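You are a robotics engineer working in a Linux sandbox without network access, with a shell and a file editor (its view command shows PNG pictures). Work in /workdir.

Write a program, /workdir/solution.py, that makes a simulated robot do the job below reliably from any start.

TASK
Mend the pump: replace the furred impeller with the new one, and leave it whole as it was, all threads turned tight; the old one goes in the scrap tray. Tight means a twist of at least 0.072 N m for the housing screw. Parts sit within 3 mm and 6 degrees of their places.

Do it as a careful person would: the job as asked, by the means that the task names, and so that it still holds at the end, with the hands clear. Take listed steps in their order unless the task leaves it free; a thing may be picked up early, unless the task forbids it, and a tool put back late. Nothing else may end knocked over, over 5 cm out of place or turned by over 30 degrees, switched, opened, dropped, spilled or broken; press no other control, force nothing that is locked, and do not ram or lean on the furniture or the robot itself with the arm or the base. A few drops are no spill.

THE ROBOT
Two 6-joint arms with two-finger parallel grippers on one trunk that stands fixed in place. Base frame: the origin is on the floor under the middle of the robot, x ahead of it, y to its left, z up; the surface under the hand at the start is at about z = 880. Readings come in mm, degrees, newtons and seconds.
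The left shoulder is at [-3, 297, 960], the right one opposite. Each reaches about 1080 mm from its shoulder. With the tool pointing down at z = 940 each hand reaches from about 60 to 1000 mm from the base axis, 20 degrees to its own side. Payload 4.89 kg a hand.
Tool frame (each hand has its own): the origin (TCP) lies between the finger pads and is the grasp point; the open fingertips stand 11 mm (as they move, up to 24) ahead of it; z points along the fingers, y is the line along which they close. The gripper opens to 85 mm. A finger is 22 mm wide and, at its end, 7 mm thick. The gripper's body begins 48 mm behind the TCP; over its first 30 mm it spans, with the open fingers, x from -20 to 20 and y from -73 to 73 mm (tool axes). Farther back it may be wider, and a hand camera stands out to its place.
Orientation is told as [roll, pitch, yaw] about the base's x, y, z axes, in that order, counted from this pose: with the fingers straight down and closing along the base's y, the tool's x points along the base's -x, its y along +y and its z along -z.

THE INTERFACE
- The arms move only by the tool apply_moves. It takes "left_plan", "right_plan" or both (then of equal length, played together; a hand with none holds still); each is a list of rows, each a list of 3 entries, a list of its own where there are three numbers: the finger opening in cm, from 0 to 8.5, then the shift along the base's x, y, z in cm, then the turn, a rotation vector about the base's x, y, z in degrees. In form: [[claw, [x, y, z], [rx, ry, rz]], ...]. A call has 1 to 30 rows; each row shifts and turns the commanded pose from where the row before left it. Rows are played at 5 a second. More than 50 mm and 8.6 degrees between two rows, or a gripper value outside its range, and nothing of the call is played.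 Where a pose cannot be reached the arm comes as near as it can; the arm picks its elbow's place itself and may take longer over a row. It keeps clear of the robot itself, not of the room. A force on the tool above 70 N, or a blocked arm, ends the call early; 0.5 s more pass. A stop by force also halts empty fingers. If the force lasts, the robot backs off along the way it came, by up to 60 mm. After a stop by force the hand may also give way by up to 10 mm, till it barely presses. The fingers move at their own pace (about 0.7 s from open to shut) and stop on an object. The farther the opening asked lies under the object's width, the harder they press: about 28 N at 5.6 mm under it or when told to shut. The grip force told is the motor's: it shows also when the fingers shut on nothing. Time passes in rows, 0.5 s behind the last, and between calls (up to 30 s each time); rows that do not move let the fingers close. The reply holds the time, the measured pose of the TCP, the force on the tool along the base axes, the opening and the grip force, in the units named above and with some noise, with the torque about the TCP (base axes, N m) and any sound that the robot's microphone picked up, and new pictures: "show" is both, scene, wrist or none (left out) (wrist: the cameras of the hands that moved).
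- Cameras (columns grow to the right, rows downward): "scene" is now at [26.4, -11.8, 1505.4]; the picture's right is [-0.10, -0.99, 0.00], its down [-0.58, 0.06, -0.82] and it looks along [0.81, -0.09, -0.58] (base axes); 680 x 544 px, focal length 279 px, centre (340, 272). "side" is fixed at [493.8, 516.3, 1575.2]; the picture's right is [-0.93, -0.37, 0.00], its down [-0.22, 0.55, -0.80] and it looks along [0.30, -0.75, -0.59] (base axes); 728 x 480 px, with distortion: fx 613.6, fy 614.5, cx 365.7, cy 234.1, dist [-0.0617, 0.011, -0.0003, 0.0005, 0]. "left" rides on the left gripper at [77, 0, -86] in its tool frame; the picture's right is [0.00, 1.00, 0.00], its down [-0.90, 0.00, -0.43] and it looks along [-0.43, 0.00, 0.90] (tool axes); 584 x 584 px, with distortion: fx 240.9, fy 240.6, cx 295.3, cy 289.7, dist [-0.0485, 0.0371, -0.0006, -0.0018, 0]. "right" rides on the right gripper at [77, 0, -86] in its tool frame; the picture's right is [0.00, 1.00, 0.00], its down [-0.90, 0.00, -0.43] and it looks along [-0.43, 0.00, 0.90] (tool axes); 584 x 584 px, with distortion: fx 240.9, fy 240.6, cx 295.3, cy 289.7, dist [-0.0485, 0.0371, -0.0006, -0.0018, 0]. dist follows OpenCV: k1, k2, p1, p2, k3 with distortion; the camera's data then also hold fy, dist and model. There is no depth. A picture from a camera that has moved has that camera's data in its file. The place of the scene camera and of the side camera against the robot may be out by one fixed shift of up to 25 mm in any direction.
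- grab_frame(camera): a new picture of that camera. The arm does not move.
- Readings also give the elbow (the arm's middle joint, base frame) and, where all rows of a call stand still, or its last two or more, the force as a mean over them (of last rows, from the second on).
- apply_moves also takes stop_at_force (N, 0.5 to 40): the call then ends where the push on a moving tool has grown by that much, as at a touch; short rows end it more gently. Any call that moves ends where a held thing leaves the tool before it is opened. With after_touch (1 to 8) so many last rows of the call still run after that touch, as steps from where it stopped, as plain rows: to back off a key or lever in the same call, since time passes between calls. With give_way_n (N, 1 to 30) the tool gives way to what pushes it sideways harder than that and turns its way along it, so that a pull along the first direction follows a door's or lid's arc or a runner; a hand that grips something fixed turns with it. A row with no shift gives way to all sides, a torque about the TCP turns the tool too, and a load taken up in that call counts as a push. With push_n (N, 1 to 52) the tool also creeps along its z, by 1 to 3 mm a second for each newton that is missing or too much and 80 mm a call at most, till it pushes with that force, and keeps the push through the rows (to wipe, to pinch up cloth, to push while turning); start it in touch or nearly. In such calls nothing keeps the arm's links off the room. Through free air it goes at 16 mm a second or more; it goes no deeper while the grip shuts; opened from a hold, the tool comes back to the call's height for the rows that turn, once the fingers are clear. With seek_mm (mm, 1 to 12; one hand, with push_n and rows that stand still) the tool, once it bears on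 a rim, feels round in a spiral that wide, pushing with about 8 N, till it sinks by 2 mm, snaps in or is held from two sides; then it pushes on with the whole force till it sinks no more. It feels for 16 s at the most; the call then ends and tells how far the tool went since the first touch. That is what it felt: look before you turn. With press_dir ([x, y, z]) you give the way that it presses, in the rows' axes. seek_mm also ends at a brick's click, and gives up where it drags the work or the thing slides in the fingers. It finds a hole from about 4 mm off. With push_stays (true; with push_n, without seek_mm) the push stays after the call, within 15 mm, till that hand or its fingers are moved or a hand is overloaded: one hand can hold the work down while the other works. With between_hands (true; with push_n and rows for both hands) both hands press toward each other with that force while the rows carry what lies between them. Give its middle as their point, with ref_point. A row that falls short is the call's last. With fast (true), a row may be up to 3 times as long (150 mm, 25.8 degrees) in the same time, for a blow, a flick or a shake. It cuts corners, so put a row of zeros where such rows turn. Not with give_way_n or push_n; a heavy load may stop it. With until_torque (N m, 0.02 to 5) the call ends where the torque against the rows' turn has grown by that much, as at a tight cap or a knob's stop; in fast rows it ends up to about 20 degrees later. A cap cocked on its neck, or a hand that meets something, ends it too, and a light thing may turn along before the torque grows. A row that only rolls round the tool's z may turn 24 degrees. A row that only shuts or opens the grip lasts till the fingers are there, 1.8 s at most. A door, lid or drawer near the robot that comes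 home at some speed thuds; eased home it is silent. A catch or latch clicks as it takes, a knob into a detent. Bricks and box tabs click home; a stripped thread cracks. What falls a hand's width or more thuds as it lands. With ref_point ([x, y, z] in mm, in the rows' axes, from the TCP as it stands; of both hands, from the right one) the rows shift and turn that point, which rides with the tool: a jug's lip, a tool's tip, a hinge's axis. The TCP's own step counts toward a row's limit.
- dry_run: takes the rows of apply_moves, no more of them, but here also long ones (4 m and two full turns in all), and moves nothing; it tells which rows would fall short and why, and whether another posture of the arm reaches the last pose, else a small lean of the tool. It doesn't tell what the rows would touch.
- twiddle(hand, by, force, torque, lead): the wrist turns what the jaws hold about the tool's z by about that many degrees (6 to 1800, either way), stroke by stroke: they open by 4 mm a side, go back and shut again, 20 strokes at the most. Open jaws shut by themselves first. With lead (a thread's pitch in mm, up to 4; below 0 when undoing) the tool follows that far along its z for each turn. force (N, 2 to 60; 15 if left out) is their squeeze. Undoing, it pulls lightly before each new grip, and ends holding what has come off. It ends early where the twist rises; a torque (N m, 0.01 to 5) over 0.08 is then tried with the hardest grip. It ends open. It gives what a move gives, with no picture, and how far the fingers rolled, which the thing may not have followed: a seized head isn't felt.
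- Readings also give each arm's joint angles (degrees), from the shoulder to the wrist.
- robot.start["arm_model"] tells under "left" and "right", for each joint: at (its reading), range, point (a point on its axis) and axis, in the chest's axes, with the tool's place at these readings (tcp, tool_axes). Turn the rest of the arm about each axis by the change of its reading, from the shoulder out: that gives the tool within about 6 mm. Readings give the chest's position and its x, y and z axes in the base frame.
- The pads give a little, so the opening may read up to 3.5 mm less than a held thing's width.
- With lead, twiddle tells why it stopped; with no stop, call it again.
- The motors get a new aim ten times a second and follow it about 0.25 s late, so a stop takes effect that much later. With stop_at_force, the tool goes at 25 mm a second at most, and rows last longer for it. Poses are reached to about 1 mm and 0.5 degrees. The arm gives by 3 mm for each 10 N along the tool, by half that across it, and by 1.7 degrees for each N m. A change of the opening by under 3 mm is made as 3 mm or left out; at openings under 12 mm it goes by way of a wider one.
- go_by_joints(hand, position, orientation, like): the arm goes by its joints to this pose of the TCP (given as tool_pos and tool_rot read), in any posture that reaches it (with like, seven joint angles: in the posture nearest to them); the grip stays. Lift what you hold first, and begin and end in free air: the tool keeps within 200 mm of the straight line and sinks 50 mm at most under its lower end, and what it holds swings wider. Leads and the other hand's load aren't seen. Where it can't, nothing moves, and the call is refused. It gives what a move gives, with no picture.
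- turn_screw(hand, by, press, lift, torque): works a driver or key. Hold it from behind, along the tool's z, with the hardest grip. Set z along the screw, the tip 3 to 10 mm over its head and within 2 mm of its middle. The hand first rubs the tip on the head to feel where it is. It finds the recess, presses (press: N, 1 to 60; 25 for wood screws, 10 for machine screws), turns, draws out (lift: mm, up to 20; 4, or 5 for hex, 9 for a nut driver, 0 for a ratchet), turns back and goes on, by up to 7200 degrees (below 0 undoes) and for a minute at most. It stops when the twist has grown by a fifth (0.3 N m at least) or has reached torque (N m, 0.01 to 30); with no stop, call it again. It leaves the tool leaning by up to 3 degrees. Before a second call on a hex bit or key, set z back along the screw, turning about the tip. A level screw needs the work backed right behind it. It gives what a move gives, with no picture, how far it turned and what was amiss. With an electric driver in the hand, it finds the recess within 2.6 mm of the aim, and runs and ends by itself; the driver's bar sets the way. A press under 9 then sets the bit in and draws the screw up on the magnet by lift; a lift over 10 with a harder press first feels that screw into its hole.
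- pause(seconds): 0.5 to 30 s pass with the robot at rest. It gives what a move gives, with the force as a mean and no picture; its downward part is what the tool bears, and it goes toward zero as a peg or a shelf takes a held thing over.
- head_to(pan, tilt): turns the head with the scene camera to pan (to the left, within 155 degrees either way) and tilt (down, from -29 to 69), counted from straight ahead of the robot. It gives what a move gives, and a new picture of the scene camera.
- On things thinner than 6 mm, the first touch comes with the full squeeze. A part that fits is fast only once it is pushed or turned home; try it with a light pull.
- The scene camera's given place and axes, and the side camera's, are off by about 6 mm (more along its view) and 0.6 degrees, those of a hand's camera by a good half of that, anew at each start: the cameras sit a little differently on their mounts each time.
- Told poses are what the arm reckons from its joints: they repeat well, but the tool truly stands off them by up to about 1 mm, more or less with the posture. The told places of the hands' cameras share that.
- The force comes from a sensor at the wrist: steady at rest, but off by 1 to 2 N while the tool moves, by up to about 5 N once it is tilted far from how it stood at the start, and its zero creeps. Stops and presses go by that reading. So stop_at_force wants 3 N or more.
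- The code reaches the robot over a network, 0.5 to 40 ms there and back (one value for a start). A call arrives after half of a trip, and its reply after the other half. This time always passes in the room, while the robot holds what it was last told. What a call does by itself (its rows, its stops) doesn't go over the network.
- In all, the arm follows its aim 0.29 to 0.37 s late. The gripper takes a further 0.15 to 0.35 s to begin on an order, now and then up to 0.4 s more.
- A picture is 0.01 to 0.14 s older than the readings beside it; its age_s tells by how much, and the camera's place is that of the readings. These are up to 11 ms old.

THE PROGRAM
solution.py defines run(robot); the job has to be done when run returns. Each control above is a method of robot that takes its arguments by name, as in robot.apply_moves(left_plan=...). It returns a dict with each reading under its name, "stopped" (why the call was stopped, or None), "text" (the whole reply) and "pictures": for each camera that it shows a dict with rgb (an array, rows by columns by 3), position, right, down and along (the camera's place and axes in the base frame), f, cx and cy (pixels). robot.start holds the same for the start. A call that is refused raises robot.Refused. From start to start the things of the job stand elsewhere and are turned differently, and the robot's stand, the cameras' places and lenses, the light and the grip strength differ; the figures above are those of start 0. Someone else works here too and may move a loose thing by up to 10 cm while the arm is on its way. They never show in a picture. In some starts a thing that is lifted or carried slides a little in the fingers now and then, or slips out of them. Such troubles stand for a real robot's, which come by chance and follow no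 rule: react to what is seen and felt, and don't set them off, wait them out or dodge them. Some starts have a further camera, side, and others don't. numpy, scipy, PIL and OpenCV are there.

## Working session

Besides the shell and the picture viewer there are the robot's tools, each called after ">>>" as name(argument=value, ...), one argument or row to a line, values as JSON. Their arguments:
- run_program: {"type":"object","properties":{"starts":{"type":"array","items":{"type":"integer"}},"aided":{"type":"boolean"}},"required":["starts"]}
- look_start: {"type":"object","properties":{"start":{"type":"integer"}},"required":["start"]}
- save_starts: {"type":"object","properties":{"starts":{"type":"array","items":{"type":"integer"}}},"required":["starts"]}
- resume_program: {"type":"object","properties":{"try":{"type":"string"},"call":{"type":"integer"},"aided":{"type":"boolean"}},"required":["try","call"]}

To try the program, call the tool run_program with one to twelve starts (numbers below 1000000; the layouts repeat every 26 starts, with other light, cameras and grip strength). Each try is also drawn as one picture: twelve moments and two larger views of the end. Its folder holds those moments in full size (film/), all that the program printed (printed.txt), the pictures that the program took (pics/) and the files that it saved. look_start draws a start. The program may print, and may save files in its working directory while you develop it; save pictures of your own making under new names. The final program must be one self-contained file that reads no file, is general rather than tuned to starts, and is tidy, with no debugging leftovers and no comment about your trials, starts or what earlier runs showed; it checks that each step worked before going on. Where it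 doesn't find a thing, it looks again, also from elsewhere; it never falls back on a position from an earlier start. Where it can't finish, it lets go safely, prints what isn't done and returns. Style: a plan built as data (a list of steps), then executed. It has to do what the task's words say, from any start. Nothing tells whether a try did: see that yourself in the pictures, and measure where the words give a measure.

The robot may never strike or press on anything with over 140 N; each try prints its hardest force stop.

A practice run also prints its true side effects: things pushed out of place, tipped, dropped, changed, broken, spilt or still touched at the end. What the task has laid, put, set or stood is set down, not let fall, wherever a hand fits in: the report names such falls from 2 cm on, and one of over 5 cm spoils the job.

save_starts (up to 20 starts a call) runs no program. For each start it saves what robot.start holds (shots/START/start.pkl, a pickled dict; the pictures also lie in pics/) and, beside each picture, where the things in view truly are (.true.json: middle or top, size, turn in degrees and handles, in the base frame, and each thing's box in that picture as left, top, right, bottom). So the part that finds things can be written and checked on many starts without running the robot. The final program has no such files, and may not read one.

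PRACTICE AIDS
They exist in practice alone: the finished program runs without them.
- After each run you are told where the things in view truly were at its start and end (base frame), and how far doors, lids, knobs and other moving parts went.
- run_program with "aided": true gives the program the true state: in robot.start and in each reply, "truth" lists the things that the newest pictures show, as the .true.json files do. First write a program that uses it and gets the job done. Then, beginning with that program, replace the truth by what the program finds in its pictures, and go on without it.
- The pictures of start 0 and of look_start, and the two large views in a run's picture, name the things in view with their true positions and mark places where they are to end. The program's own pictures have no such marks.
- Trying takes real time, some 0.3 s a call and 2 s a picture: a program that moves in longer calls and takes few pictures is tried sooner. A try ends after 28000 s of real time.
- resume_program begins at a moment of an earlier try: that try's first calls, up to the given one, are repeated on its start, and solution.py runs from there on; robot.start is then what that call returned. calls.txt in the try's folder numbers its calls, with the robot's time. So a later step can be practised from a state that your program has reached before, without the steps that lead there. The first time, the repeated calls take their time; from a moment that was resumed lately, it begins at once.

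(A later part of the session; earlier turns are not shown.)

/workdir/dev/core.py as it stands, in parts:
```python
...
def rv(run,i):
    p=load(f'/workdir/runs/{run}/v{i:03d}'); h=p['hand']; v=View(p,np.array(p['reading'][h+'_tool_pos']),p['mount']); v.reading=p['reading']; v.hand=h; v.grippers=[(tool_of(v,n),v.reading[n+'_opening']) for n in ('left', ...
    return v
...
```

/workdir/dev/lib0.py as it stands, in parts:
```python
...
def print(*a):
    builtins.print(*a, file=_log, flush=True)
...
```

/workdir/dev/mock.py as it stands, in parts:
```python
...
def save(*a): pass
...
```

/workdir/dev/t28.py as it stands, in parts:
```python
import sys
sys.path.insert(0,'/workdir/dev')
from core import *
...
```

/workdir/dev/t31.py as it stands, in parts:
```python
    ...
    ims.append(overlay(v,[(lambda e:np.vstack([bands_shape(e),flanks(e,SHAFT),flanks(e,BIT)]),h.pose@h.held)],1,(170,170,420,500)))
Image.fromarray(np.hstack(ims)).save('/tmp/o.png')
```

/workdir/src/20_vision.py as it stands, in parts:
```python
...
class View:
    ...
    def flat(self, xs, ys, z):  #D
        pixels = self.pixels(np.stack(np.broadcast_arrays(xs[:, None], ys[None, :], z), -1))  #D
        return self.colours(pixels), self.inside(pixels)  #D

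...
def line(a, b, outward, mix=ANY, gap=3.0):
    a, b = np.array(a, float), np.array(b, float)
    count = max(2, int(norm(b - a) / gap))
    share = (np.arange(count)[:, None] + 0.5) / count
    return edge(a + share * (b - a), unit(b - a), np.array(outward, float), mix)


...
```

```bash
cd /workdir; for f in runs/0{1[5-9],2[0-9],3[0-5]}_start*/log.txt; do n=$(grep -c "SEAT housing" $f); e=$(grep -E "T housing screw" $f | grep -E "\[956.0, 972.0\]|, 964.0\]|, 96[5-7].0\] [-0-9.]* [1-9][0-9]" | head -1); [ "$n" != 0 -o -n "$e" ] && echo "$(basename $(dirname $f)) seats=$n $e"; done | cut -c1-110; grep -h -E "  pins" runs/03[67]_start*/log.txt | sed 's/  */ /g' | cut -c1-80
```

```text
020_start0 seats=1 
020_start1 seats=1 
020_start11 seats=1 
020_start16 seats=1 
020_start2 seats=1 
020_start21 seats=1 
020_start3 seats=1 
020_start4 seats=1 
020_start7 seats=1 
020_start9 seats=1 
021_start16 seats=1     T housing screw [800.0, -20.0, 964.0] 147.0 0 [956.0, 972.0]
021_start4 seats=1 
022_start16 seats=0     T housing screw [800.0, -22.0, 964.0] 149.0 1 [956.0, 972.0]
035_start100 seats=2 
035_start101 seats=1     T housing screw [777.0, -109.0, 964.0] 87.0 78 [957.0, 972.0]
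035_start102 seats=4 
035_start103 seats=3 
035_start104 seats=3 
035_start105 seats=1     T housing screw [795.0, -17.0, 964.0] 27.0 1 [956.0, 972.0]
035_start106 seats=5 
035_start107 seats=2 
035_start108 seats=1 
035_start110 seats=1 
035_start111 seats=1 
 pins 0 [-0.4 0.36 10. ] 2.48 -0.31 [-0.9 3. 0.1]
 pins 0 [-0.71 0.83 9. ] 2.8 -0.3 [-1.1 2.7 0. ]
 pins 0 [0.3 0.89 8.9 ] 2.89 -0.19 [ 0.4 2.7 -1. ]
 pins 1 [-0.09 0.47 9.4 ] 2.35 -0.36 [ 0.1 2.6 -1.4]
 pins 0 [0.02 0.42 9.5 ] 2.55 -0.33 [-0.1 3. -0.4]
 pins 1 [-0.36 1.02 9. ] 1.95 -0.41 [-1.1 3.1 0.9]
 pins 0 [0.31 0.76 8.8 ] 2.86 -0.3 [0.6 2. 0. ]
 pins 1 [0.12 0.89 9. ] 2.61 -0.39 [ 0.3 2. -1.6]
 pins 0 [-0.21 0.7 9.2 ] 2.37 -0.56 [0.1 2.8 0.1]
 pins 1 [0.01 0.39 9.2 ] 3.02 -0.15 [0.4 2.7 0. ]
 pins 0 [-0.03 0.46 9.3 ] 2.75 -0.34 [-1.7 2.3 -1. ]
 pins 0 [ 0.36 -0.8 9.5 ] -2.97 0.12 [-0.7 -0.6 0.4]
 pins 0 [-0.15 -0.3 8.9 ] -2.86 0.31 [-1.4 -2.6 -1.3]
 pins 0 [ 0.12 -0.49 8.8 ] -2.89 0.1 [ 0.1 -1.3 -0.6]
 pins 0 [-0.09 -0.4 9.3 ] -2.08 0.67 [ 1.1 -3.3 1.1]
 pins 0 [ 1.15 -0.37 9.2 ] -3.02 0.3 [-0.8 -2.3 1.6]
 pins 0 [-0.36 -1.1 8.6 ] -2.64 0.59 [ 0.4 -1.8 0.6]
 pins 0 [ 0.24 -0.47 9.1 ] -2.65 0.31 [ 0.2 -3.2 0.1]
 pins 0 [ 0.33 -0.98 9. ] -2.66 0.33 [ 0.1 -2. -1.7]
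 pins 1 [ 0.74 -0.42 9.2 ] -2.91 0.18 [ 0.2 -1.7 -2.5]
 pins 0 [ 0.11 -0.26 8.8 ] -2.78 0.34 [-0.1 -4.1 -2.2]
```

```bash
cd /workdir; cat > /tmp/t.py <<'EOF'
import sys
sys.path.insert(0,'/workdir/dev')
from core import *
v=rv('039_start137',4)
xs=np.arange(745+200,745-220,-0.5); ys=np.arange(80+330,80-330,-0.5)
im,ins=v.flat(xs,ys,890.)
im=np.clip(im,0,255).astype(np.uint8).copy()
for x in range(-200,201,50):
    r=int((200-x)*2); cv2.line(im,(0,r),(12,r),(255,0,0),1); cv2.putText(im,str(x),(14,r+4),0,0.4,(255,0,0))
for y in range(-300,301,50):
    c=int((330-y)*2); cv2.line(im,(c,0),(c,12),(255,0,0),1); cv2.putText(im,str(y),(c-10,24),0,0.4,(255,0,0))
Image.fromarray(im).save('/tmp/o.png')
EOF
python3 /tmp/t.py; grep -n "pic " runs/039_start137/log.txt | head -12 | tr '\n' ' '
```

```text
4:  pic 1 right 5:  pic 2 right 6:  pic 3 right 9:  pic 4 left 10:  pic 5 left 11:  pic 6 left 57:  pic 7 right 59:  pic 8 right 63:  pic 9 right 64:  pic 10 left 70:  pic 11 left 73:  pic 12 left 
```

View /tmp/o.png

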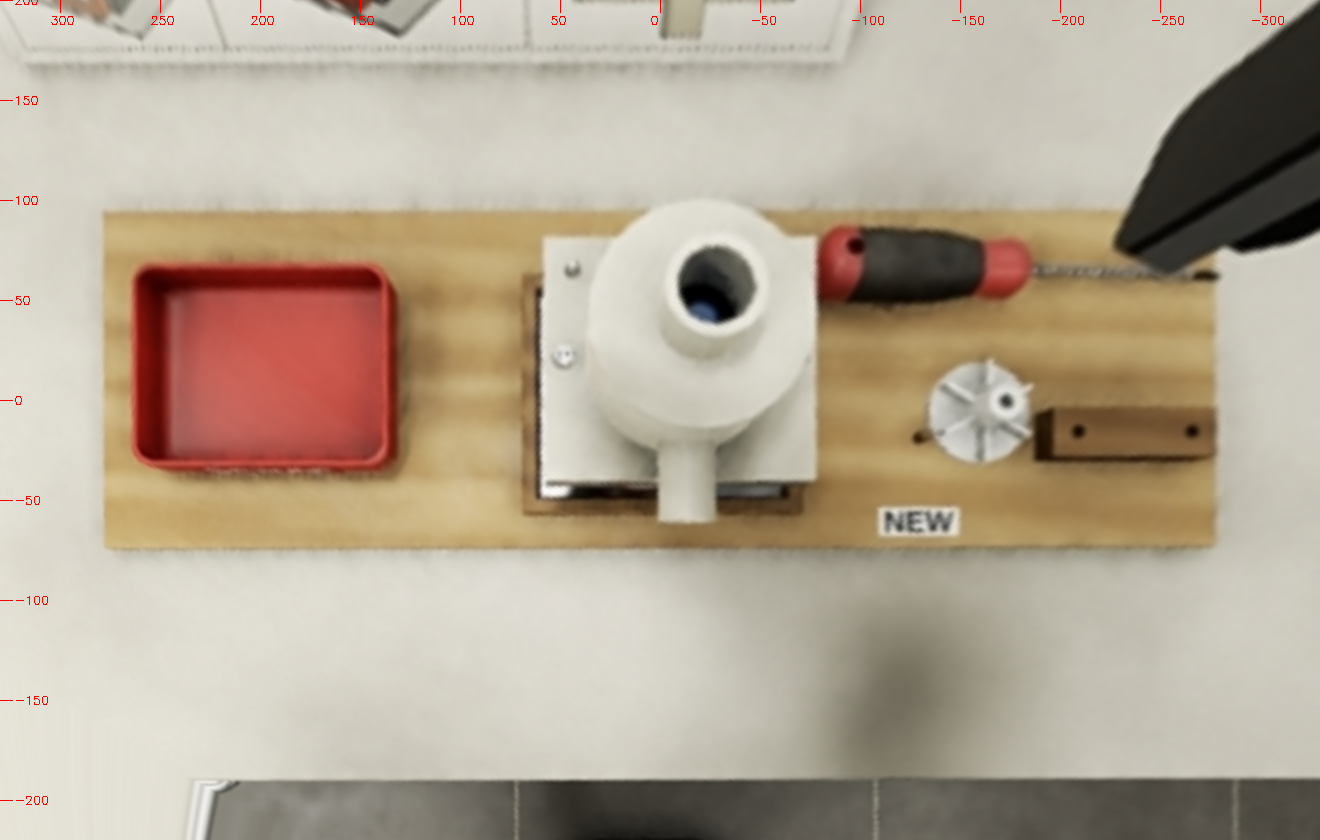

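```bash
cd /workdir; for s in 112 121 117; do echo == $s; grep -E "^L [0-9]" runs/038_start$s/log.txt | head -22 | python3 -c "
import sys,re
for l in sys.stdin:
    v=re.findall(r'\[([^\]\[]*)\]',l)[:5]; f=lambda s:' '.join('%5.1f'%float(x) for x in s.split())
    print(l.split()[1].rjust(2), 'up', f(v[0]), '  down', f(v[2]), '  F', f(v[3]))"; done; sed -n 1,3p runs/038_start112/calls.txt; grep -n "apply_moves" runs/038_start112/calls.txt | sed -n 200,206p | cut -c1-250
```

```text
== 112
 0 up  -0.1  -0.1   8.8   down   0.0  -0.1   3.2   F  -1.0   0.3  -1.4
 1 up  -0.2   0.1   8.8   down   0.0   0.0   3.4   F  -0.3  -0.1  -1.8
 2 up   0.1   0.1   8.1   down   0.1  -0.1   3.2   F  -0.5  -0.1  -2.3
 3 up   0.1   0.0   8.2   down   0.0   0.0   3.0   F  -1.1   0.0  -1.8
 4 up   0.0   0.1   8.9   down   0.1   0.2   3.7   F   0.0   0.1  -1.2
 5 up   0.0   0.4   9.1   down   0.1   0.2   3.2   F  -0.8  -0.3  -1.4
 6 up   0.3   0.3   8.7   down   0.0   0.3   4.0   F  -1.3   0.0  -1.1
 7 up   0.3   0.2   8.7   down   0.1   0.3   3.6   F  -0.3  -0.5  -1.6
 8 up   0.1   0.4   8.5   down   0.0   0.3   3.4   F  -0.5  -0.3  -1.5
 9 up   0.4   0.7   8.6   down   0.2   0.3   3.7   F  -0.1  -0.5  -1.8
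10 up  -0.5   0.5   8.6   down  -0.1  -0.1   3.2   F   1.0  -0.7  -2.0
11 up  -0.2   0.0   9.1   down  -0.2  -0.2   3.5   F   0.0  -0.6  -1.3
12 up  -0.1   0.1   8.8   down  -0.1   0.0   3.2   F  -0.7   0.2  -2.2
13 up   0.0   0.0   8.8   down  -0.3  -0.1   3.7   F  -1.0  -0.3  -2.0
14 up  -0.1   0.0   8.1   down  -0.2   0.0   3.9   F   0.7   0.2  -1.8
15 up   0.1  -0.1   9.0   down   0.1   0.1   3.7   F  -0.4   0.0  -1.7
16 up   0.1   0.3   9.0   down   0.0   0.1   3.5   F  -0.8   0.5  -2.3
17 up   0.1   0.1   8.8   down  -0.1   0.1   3.1   F  -0.2   0.3  -1.5
18 up   0.0   0.1   8.6   down  -0.1   0.1   3.2   F  -0.3  -0.1  -1.4
19 up   0.0   0.3   8.7   down  -0.1   0.1   3.7   F  -0.7   0.0  -2.0
20 up   0.0   0.2   8.9   down  -0.1   0.3   3.8   F  -0.5   0.1  -1.5
21 up   0.2   0.3   8.7   down   0.1   0.2   3.8   F  -0.1  -0.4  -1.4
== 121
 0 up   0.2   0.2   8.7   down   0.4   0.2   3.7   F   0.4   0.3  -1.1
 1 up   0.2   0.4   9.0   down   0.4   0.0   3.0   F   0.8   0.1  -0.6
 2 up   0.6   0.2   8.9   down   0.5   0.4   3.6   F   0.8   0.7  -1.4
 3 up   0.5   0.3   9.0   down   0.7   0.2   3.3   F   1.1   0.3  -0.9
 4 up   0.7   0.2   8.7   down   0.4   0.4   4.4   F   0.5   0.5  -1.1
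 5 up   0.4   0.5   8.8   down   0.4   0.6   3.7   F   0.0   0.6  -0.7
 6 up   0.4   0.8   8.3   down   0.5   0.0   3.4   F   0.2   0.4  -1.4
 7 up   0.4  -0.1   9.0   down   0.4  -0.3   6.2   F   0.1   0.2  -0.8
 8 up   0.5  -0.2   9.1   down   0.5  -0.3   6.5   F   0.7   0.6  -1.3
 9 up   0.7  -0.1   9.1   down   0.4  -0.3   6.3   F   0.1   0.2  -0.2
10 up   0.5  -0.3   8.9   down   0.2  -0.4   6.6   F   0.4   0.9  -2.2
11 up   0.5  -0.2   8.8   down   0.3  -0.2   6.5   F   0.6   0.9  -1.9
12 up   0.3  -0.1   8.6   down   0.2  -0.4   6.4   F   0.8   1.1  -1.9
13 up   0.2  -0.2   8.7   down   0.1  -0.3   6.2   F   0.7   1.0  -2.2
14 up   0.4  -0.4   8.9   down   0.3  -0.3   6.4   F   0.3   0.7  -1.2
15 up   0.2  -0.3   8.3   down   0.1  -0.4   6.3   F   1.0   1.1  -2.3
16 up   0.4  -0.2   8.4   down   0.1  -0.4   6.3   F   1.0   1.4  -2.6
17 up   0.5  -0.1   8.7   down   0.3  -0.3   6.4   F   0.6   1.0  -2.4
18 up   0.1  -0.1   8.3   down   0.0  -0.3   6.3   F   0.9   0.6  -2.7
19 up   0.4  -0.2   8.5   down   0.4  -0.2   6.0   F   1.0   0.8  -2.5
20 up   0.6  -0.2   8.5   down   0.3  -0.1   6.2   F   0.9   0.7  -2.5
21 up   0.4  -0.3   8.3   down   0.4  -0.3   6.1   F   0.9   1.0  -2.8
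== 117
 0 up   0.1   0.2   7.7   down  -0.6   0.1   3.3   F  -0.6   0.8  -0.4
 1 up  -0.3   0.3   8.3   down  -0.2  -0.1   3.6   F  -1.3   0.7  -0.7
 2 up  -0.3   0.3   7.9   down   0.0  -0.1   3.4   F  -1.1   0.4  -0.3
 3 up  -0.1   0.1   8.0   down   0.0  -0.1   2.9   F  -0.9   0.2  -0.1
 4 up  -0.1   0.1   8.0   down  -0.2   0.6   3.5   F  -1.5   0.4   0.1
 5 up  -0.2   0.5   8.6   down  -0.8   0.5   3.1   F  -1.2   0.3  -0.6
 6 up  -0.6   0.5   8.3   down  -0.5   0.5   2.6   F  -1.5   0.6  -0.4
 7 up  -0.5   0.3   8.4   down  -0.6   0.4   3.2   F  -2.0   1.0  -0.2
 8 up  -0.4   0.4   8.5   down  -0.3   0.5   3.4   F  -0.2   0.1  -0.8
 9 up  -0.3   0.5   8.4   down  -0.4   0.0   2.7   F  -1.4   0.7  -0.3
10 up  -0.4   0.5   8.0   down  -0.3   0.1   3.3   F  -1.3   0.8  -0.1
11 up  -0.4   0.3   8.2   down  -0.5   0.4   3.6   F  -0.6   1.0   0.0
12 up  -0.3   0.4   8.3   down  -0.5   0.5   3.1   F  -1.1   1.1  -0.3
13 up  -0.3   0.4   8.0   down  -0.5   0.2   3.7   F  -0.6   0.6  -1.3
14 up  -0.4   0.4   8.1   down  -0.4   0.3   3.3   F  -0.8   0.3   0.3
15 up  -0.3   0.2   8.2   down  -0.4   0.4   2.9   F  -1.5   1.0  -0.3
16 up  -0.4   0.2   7.9   down  -0.4   0.1   3.1   F  -1.2   0.1   0.4
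17 up  -0.3   0.3   8.2   down  -0.3   0.2   3.7   F  -1.4   0.9   0.2
18 up  -0.2   0.3   7.9   down  -0.4   0.2   3.1   F  -1.6   0.5   0.3
19 up  -0.4   0.3   8.3   down  -0.2   0.1   3.1   F  -1.3   1.2  -0.3
20 up  -0.1   0.3   8.3   down  -0.3   0.3   3.0   F  -1.0   0.7   0.0
21 up  -0.1   0.2   8.2   down  -0.3  -0.3   5.7   F  -1.3   1.3  -0.2
1 1.9 s apply_moves
2 3.4 s apply_moves
3 4.5 s head_to
203:203 442.3 s apply_moves
204:204 443.4 s apply_moves
205:205 444.9 s apply_moves
206:206 447.4 s apply_moves
207:207 448.4 s apply_moves
208:208 449.9 s apply_moves
209:209 451.2 s apply_moves
```

```bash
cd /workdir; grep -n -E "STEP|pic |plate" runs/035_start104/log.txt | sed -n '/fit the new/,/fit the housing/p' | cut -c1-60 | tr '\n' '|'; for s in 113 114 118 119 121 122; do echo; echo == $s; grep -E "^L [0-9]|EJECT" runs/038_start$s/log.txt | grep -B4 EJECT | python3 -c "
import sys,re
for l in sys.stdin:
    if not l.startswith('L'): print(l.strip()[:80]); continue
    v=re.findall(r'\[([^\]\[]*)\]',l)[:5]; f=lambda s:' '.join('%5.1f'%float(x) for x in s.split())
    print(l.split()[1].rjust(2), 'up', f(v[0]), ' over', f(v[1]), '  down', f(v[2]), '  F', f(v[4]))"; done
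```

```text
299:STEP fit the new impeller t 606.2|300:  pic 61 right|301:  pic 62 right|302:plate [ 795.08 -120.79  954.87] -0.11 0.75|304:  pic 63 right|307:  pic 64 right|311:  pic 65 right|318:  pic 66 right|319:  pic 67 right|320:plate [ 795.37 -120.76  954.87] -0.04 0.78|325:STEP fit the strainer t 653.5|326:  pic 68 right|329:  pic 69 right|334:  pic 70 right|341:  pic 71 right|342:  pic 72 right|343:plate [ 795.34 -120.81  954.87] -0.05 0.77|348:STEP fit the housing t 692.4|576:STEP fit the new impeller t 1136.3|577:  pic 115 right|580:  pic 116 right|585:  pic 117 right|592:  pic 118 right|593:  pic 119 right|594:plate [ 795.76 -120.48  954.87] 0.64 0.76|599:STEP fit the strainer t 1171.5|600:  pic 120 right|603:  pic 121 right|608:  pic 122 right|615:  pic 123 right|616:  pic 124 right|617:plate [ 795.71 -120.26  954.87] 0.61 0.81|622:STEP fit the housing t 1210.7|
== 113
94 up  -0.7   0.1   8.6  over   0.1  -0.7   8.2   down   0.0  -0.5   3.5   F  -0.8   0.2  -0.7
95 up   0.0  -0.7   8.1  over  -0.5   0.5   8.4   down  -0.4   0.5   3.5   F  -0.3  -2.1  -0.5
96 up  -0.1   0.3   8.4  over  -0.7  -0.6   8.7   down  -0.5  -0.4   3.2   F   0.2  -0.2  -1.1
97 up  -0.8  -0.4   8.4  over   0.1   0.3   8.5   down   0.2   0.3   3.0   F  -0.3  -0.8  -1.5
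EJECT 97 1 [1.66 0.52 0.  ] ([792.0, 30.0, 964.0], 46, 163.0) [796.  27.]

== 114
63 up   0.0   0.1   8.7  over   0.0   0.1   8.8   down   0.3   0.0   3.2   F   0.6  -0.5  -1.9
64 up   0.2   0.2   8.3  over   0.2   0.2   8.3   down  -0.2  -0.1   3.7   F   0.2  -0.3  -1.7
65 up   0.1   1.1   9.0  over   0.2   0.0   8.5   down   0.1  -0.1   4.0   F  -0.4  -0.2  -2.4
66 up   0.1   0.2   9.1  over   0.1   0.2   9.1   down   0.5   0.4   3.9   F  -0.5  -0.3  -2.1
EJECT 66 0 [0.22 0.84 0.  ] ([786.0, -117.0, 893.0], 78, 158.0) [795. -18.]

== 118
84 up   0.0  -0.5   8.8  over   0.6   0.6   7.9   down   0.3   0.8   6.2   F   0.3  -1.9  -1.5
85 up   0.5  -0.5   8.5  over   0.0   0.4   9.3   down  -0.4   0.5   3.0   F   2.7  -1.8  -1.2
86 up  -0.3   0.4   8.1  over   0.2  -0.1   8.3   down   0.0  -0.1   2.9   F  -0.8   0.1  -2.0
87 up   0.1  -0.4   8.0  over   0.2   0.6   8.8   down   0.0   0.6   3.4   F   0.8  -2.0  -1.8
EJECT 87 0 [0.19 1.44 0.  ] ([780.0, -54.0, 893.0], 78, -7.0) [796. -18.]

== 119
13 up   0.1  -0.2   8.3  over   0.1  -0.2   8.3   down   0.2  -0.2   2.9   F   0.6   0.0  -0.5
14 up  -0.5  -0.2   8.4  over  -0.5  -0.2   8.4   down  -0.2  -0.4   3.0   F   0.4  -0.2  -0.4
15 up  -0.2  -0.1   8.5  over  -0.2  -0.1   8.5   down  -0.1  -0.2   2.9   F   1.0  -0.1  -0.4
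16 up   0.2  -0.3   8.1  over   0.2  -0.3   8.1   down   0.2   0.1   3.1   F   0.6  -0.5  -0.9
EJECT 16 0 [0. 0. 0.] ([802.0, -68.0, 964.0], 1, -174.0) [795. -68.]
--
85 up   0.3  -0.3   8.1  over  -0.2  -0.3   7.9   down  -0.6  -0.6   3.1   F   2.6  -0.4  -0.6
86 up  -0.4  -0.1   7.6  over  -0.2  -1.1   8.0   down  -0.4  -1.1   3.4   F   1.0   1.1  -0.7
87 up  -0.2  -1.1   8.1  over  -0.1  -0.1   8.4   down  -0.1   0.0   3.0   F   0.4  -2.3  -0.1
88 up   0.0  -0.3   8.2  over  -0.4  -1.1   7.7   down  -0.6  -0.8   3.0   F   2.8   0.3  -0.7
EJECT 88 1 [-1.14 -0.95  0.  ] ([789.0, 64.0, 893.0], 78, -140.0) [795.  28.]

== 121
67 up   0.7   0.5   8.0  over   0.3   0.5   8.1   down   0.2  -0.2   3.9   F   2.5   1.3  -2.4
68 up   0.0  -0.1   7.9  over   0.5  -0.1   8.3   down   0.3  -0.6   6.8   F  -0.9   0.7  -1.6
69 up   0.4  -0.1   7.5  over   0.6   0.7   8.3   down   0.3   0.6   3.8   F   0.6  -0.4  -0.7
70 up   0.3   0.6   9.1  over   0.5  -0.1   8.5   down   0.1  -0.3   3.0   F   0.6   2.9  -0.5
EJECT 70 0 [-0.09 -0.98  0.  ] ([784.0, -162.0, 967.0], 78, -75.0) [ 796. -168.]

== 122
```

```bash
cd /workdir && wc -l src/*.py && cat src/70_job.py
```

```text
  100 src/10_geom.py
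  263 src/20_vision.py
  243 src/30_shapes.py
  280 src/40_motion.py
  193 src/50_bench.py
  381 src/60_screws.py
  276 src/70_job.py
   37 src/80_run.py
 1773 total
# ---------------------------------------------------------------------------
# The parts, and the job as a whole
# ---------------------------------------------------------------------------

ATTEMPTS = 5
OVER_PINS, ON_PINS, SCREWS_TOUCH = 13.6, 9.0, 6.0  # heights of the housing over its seat


class StillScrewed(Trouble):
    """The housing does not come off."""


def unless_moved(reckoned, seen):
    """Where the pair of screws belongs: as the arm has reckoned it, unless the pictures show it elsewhere."""
    apart = reckoned and np.linalg.norm((reckoned(SCREWS) - seen(SCREWS))[:, :2], axis=1).max()
    log('      apart', apart)  #D
    return reckoned if reckoned and apart < 2.2 else seen


class Job(Screwing):
    def __init__(self, robot):
        super().__init__(robot)
        self.threads = self.stand = None  # where the screws were lifted off the motor, and where they were stood last

    def can_work(self, tool, part, obstacles, margin):
        """Whether the hand fits in at that pose, and the arm reaches it and can lift the part free."""
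        return fits_in(tool, part.width, part.claw, obstacles, margin) \
            and self.main.arm.reaches(tool, tool.shifted(Z * (part.depth + 8)))

    def setting(self, part, held, goal, margins=MARGINS):
        """The goal, turned by the part's fold so that the hand can set it there as it holds it; or None."""
        obstacles, bearing = self.obstacles(part), self.main.arm.bearing(goal.p)
        goals = [goal.nudged(vec(0, 0, 0, 0, 0, angle)) for angle in np.arange(0, 360, part.fold)]
        offsets = [abs(self.main.yaw_of(each @ held.inverse()) - bearing) for each in goals]
        for margin, (offset, each) in product(margins, sorted(zip(offsets, goals), key=lambda pair: pair[0])):
            if offset < 130 and self.can_work(each @ held.inverse(), part, obstacles, margin):
                return each
        return None

    def choose_grip(self, part, goal):
        """The part's pose in the tool's frame for a grip that works both where it stands and at the goal."""
        obstacles, bearing = self.obstacles(part), self.main.arm.bearing(part.pose.p)
        options = sorted(product(range(0, 31, 5), range(-120, 121, 20)), key=lambda both: both[0] + abs(both[1]) / 8)
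        for margin, (lean, yaw) in product(MARGINS, options):
            axes = swing(Z, part.pose.R[:, 2]) @ leaning(bearing + yaw, lean)
            tool = backed(Pose(part.pose(Z * (part.tips + 11 * math.sin(math.radians(lean)))), axes), FINGERTIPS)
            held = tool.inverse() @ part.pose
            if self.can_work(tool, part, obstacles, margin) and self.setting(part, held, goal, [margin]):
                log('grip for', part.name, lean, yaw, margin)  #D
                return held
        raise Trouble(f"the hand cannot get at the {part.name}")

    def take(self, part, goal):
        """Grip a part and lift it free."""
        hand = self.main
        if hand.load is part:
            return
        far = self.locate(part, hand)
        held = self.choose_grip(part, goal)
        over = hand.arm.drawn_in((part.pose @ held.inverse()).shifted(part.pose.R[:, 2] * 40))
        self.confirm(part, [far, hand.look(*self.way_over(hand, over), claw=part.claw)])
        tr(self.readings, part.name)  #D
        down = -part.pose.R[:, 2] * (part.height - part.tips + 6)
        hand.settle((part.pose @ held.inverse()).shifted(-down), pace=15)
        goal_height = hand.aim.p[2] + down[2]
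        if hand.feel(down, 6) and hand.pose.p[2] > goal_height + 4:
            raise Trouble(f"the fingers met something on their way to the {part.name}")
        hand.grip(part.width)
        hand.take_up(part, part.pose)
        start = hand.aim
        came = self.lift(start, SCREWS_TOUCH)
        if came and part is self.housing:
            self.note_screws()
        if not (came and self.lift(start, part.depth + 8)):
            hand.move(start, pace=SLOW)
            hand.release(part.claw)
            raise (StillScrewed if part is self.housing else Trouble)(f"the {part.name} does not come free")

    def lift(self, start, rise):
        """Raise the held part gently; tells whether it came."""
        hand = self.main
        return any(not hand.feel(start.p + Z * rise - hand.aim.p, force, 3.0) for force in (4.5, 6.0))

    def note_screws(self):
        """The flange takes up its standing screws: note how they hang, to bring them right over their threads later."""
        housing = self.housing
        if self.is_raised(housing):
            self.threads = self.stand = self.pump
        stand = unless_moved(self.stand, housing.pose @ housing.screws)
        hanging = (self.main.pose @ self.main.held).inverse() @ stand
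        housing.screws = upright((*hanging.p[:2], 0), hanging.yaw)
        log('      screws', hanging.p, hanging.yaw)  #D

    def is_raised(self, part):
        return part.pose.p[2] > self.board.p[2] + 10

    def lower_on_pins(self, seat):
        """Feel the housing over its two pins."""
        hand = self.main
        if hand.feel(Z * (seat.p[2] + OVER_PINS - hand.aim.p[2]), 4, 2.5):
            raise Trouble("the housing does not go over the strainer")
        for k in range(14):
            over = seat.shifted(turn(Z * 137.5 * k) @ X * 0.55 * math.sqrt(k) + Z * OVER_PINS)
            hand.settle(over, pace=SLOW)
            log('      over', k, (hand.pose @ hand.held).p - (seat @ hand.held).p)  #D
            if not hand.feel(Z * (ON_PINS - OVER_PINS), 3.5, 1.5):
                log('      pins', k, (hand.pose @ hand.held).p - (seat @ hand.held).p, rotvec(hand.pose.R @ seat.R.T)[2], hand.force)  #D
                return
            hand.move(over, pace=SLOW)
        raise Trouble("the housing does not go over its pins")

    def hover(self, goal):
        """Carry the held part over its goal, and see how it now sits in the fingers; gives the picture."""
        hand, part = self.main, self.main.load
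        goal = self.setting(part, hand.held, goal)
        if not goal:
            raise Trouble(f"the {part.name} cannot be set down as it is held")
        view = hand.look(*self.way_over(hand, (goal @ hand.held.inverse()).shifted(Z * (part.depth + 8))), pace=20)
        hand.follow_load(view)
        tr(self.readings, part.name); log('      reckoned', (hand.pose @ hand.held).p)  #D
        return view

    def put(self, goal, seat=False):
        """Lower the hovering part till it stands, and let go. On a seat it is felt in if need be."""
        hand, part = self.main, self.main.load
        goal = goal.nudged(vec(0, 0, 0, 0, 0, part.fold * round(((hand.pose @ hand.held).yaw - goal.yaw) / part.fold)))

        def left_to_go():
            return (hand.pose @ hand.held).p[2] - goal.p[2]

        down, met = goal @ hand.held.inverse(), False
        hand.settle(down.shifted(Z * (part.depth + 5)), pace=SLOW)
        on_pins = seat and part is self.housing
        if on_pins:
            self.lower_on_pins(down)
        elif part is self.housing:
            met = hand.feel(-Z * (left_to_go() - SCREWS_TOUCH), 4, 2.5)
            self.stand = None if met else hand.pose @ hand.held @ part.screws
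        met = met or hand.feel(-Z * (left_to_go() + 7), 8 if on_pins else 4, 2.5)
        st(hand, 'put'); log('      left', (hand.pose @ hand.held).p - goal.p)  #D
        for _ in range(2):
            if seat and not on_pins and left_to_go() > 2.5:
                hand.play([STILL] * 2, push_n=9, seek_mm=4, press_dir=[0, 0, -1])
                hand.aim = hand.pose
                hand.move(Pose((hand.pose @ hand.held).p, goal.R) @ hand.held.inverse(), pace=SLOW)
                st(hand, 'seek'); extra(self.readings); log('      left', (hand.pose @ hand.held).p - goal.p)  #D
        if not met or seat and left_to_go() > 8:
            raise Trouble(f"the {part.name} does not go down to its place")
        part.pose = hand.pose @ hand.held if seat else goal
        hand.release(part.claw)
        hand.move(hand.aim.shifted(Z * (part.height - part.tips + 10)), pace=SLOW)

    def set_aside(self, part):
        self.stow_driver()
        if self.main.load is part or self.is_raised(part):
            place = self.free_place(part)
            self.take(part, place)
            self.hover(place)
            self.put(place)
        self.locate(part, self.main)
        if self.is_raised(part):
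            raise Trouble(f"the {part.name} does not stand on the table")

    def tray_floor(self):
        return self.tray.pose.shifted(Z * TRAY_FLOOR)

    def scrap_old(self):
        self.stow_driver()
        self.locate(self.tray, self.main)
        self.take(self.old, self.tray_floor())
        pose, share = self.tray.fit([self.hover(self.tray_floor())], self.tray.pose, LEVEL)
        if share < 0.7 * SEEN or norm(pose.p - self.tray.pose.p) > 8:
            raise Trouble("the scrap tray is no longer where it was seen")
        self.put(self.tray_floor())
        self.check_scrap()

    def check_scrap(self):
        view = self.locate(self.old, self.main)
        self.tray.pose, share = self.tray.fit([view], self.tray.pose, LEVEL)
        if share < 0.7 * SEEN:
            self.locate(self.tray, self.main)
        x, y, z = np.abs(self.tray.pose.inverse()(self.old.pose.p))
        if x > TRAY_HALF[0] - 20 or y > TRAY_HALF[1] - 20 or z > 12:
            raise Trouble("the furred impeller does not lie in the scrap tray")

    def inspect(self, plate):
        """Two pictures of the pump. Where the motor's face shows, its pose is taken from them."""
        hand = self.main
        views = [self.look_at(hand, self.pump(Z * 20), 160, yaw) for yaw in (-55, 55)]
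        if plate:
            pump, share = fit_pose(views, plate, self.pump, vec(3, 3, 0, 0, 0, 2))
            log('plate', pump.p, pump.yaw, share); tr(self.readings, 'motor')  #D
            if share < 0.7 * SEEN:
                raise Trouble("the motor's face is not to be made out")
            self.pump = pump
        return views

    def mount(self, part):
        """Set a part on the motor and check that it sits."""
        self.stow_driver()
        if part is self.new and self.main.load is not part and norm(part.pose.p - self.pump.p) > 40:
            self.inspect(bare_plate_shape)
        self.take(part, self.pump)
        seat = unless_moved(self.threads, self.pump) @ part.screws.inverse() if part is self.housing else self.pump
        self.hover(seat)
        self.put(seat, seat=True)
        views = self.inspect(None if part is self.housing else plate_shape)
        pose, share = part.fit(views, part.pose, vec(3, 3, 3, 3, 3, 3))
        off = self.pump.inverse() @ pose
        log('SEAT', part.name, off.p, off.yaw, off.tilt, share); tr(self.readings, part.name)  #D
        if share < 0.8 * SEEN or norm(off.p[:2]) > 2.5 or off.p[2] > 1.8 or off.tilt > 3 or abs(wrap(off.yaw, part.fold)) > 5:
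            raise Trouble(f"the {part.name} does not sit right")
        part.pose = pose
        if part is self.housing:
            self.pump = upright((*pose.p[:2], self.pump.p[2]), pose.yaw)

    def clear_hands(self):
        self.park(self.left)
        self.park(self.right)

    def recover(self):
        """Bring both hands into free air, with what they safely hold."""
        self.grip_in_doubt = True
        for hand in (self.left, self.right):
            hand.aim = hand.pose
            if isinstance(hand.load, Part):
                rise = min(hand.load.depth + 8, self.clear_height(hand) - hand.aim.p[2])
                hand.move(hand.arm.drawn_in(hand.aim.shifted(Z * max(rise, 0))), pace=5)
            elif not hand.load and hand.claw < OPEN:
                if hand.opening > 3:
                    hand.release(min(OPEN, max(hand.claw, hand.opening + 20)))
                hand.move(hand.arm.drawn_in(backed(hand.aim, 75)), pace=SLOW)
                hand.release(OPEN)

    def set_down(self):
        """Stand the held part on the table, to be gripped anew or to be left there."""
        if isinstance(self.main.load, Part):
            hand, part = self.main, self.main.load
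            place = self.free_place(part)
            place = self.setting(part, hand.held, place) or place
            hand.move(*self.way_over(hand, (place @ hand.held.inverse()).shifted(Z * (part.depth + 8))), pace=20)
            self.put(place)

    def give_up(self):
        """Let go of everything safely."""
        attempt(self.robot, self.set_down)
        if self.holder and not self.other(self.holder).load:
            attempt(self.robot, self.return_driver)
        attempt(self.robot, self.clear_hands)

    def undoing(self):
        return [
            ("undo the first screw", lambda: self.undo(self.helper.side)),
            ("undo the second screw", lambda: self.undo(self.main.side)),
        ]

    def plan(self):
        return [
            ("find the pump", self.find_board),
            ("calibrate the helper's camera", lambda: self.calibrate(self.helper)),
            ("calibrate the main hand's camera", lambda: self.calibrate(self.main)),
            ("note the places", self.note_places),
            *self.undoing(),
            ("take off the housing", lambda: self.set_aside(self.housing)),
            ("take off the strainer", lambda: self.set_aside(self.strainer)),
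            ("put the furred impeller in the scrap tray", self.scrap_old),
            ("fit the new impeller", lambda: self.mount(self.new)),
            ("fit the strainer", lambda: self.mount(self.strainer)),
            ("fit the housing", lambda: self.mount(self.housing)),
            ("tighten the first screw", lambda: self.tighten(self.helper.side)),
            ("tighten the second screw", lambda: self.tighten(self.main.side)),
            ("put the screwdriver back", self.return_driver),
            ("clear the hands", self.clear_hands),
        ]
```

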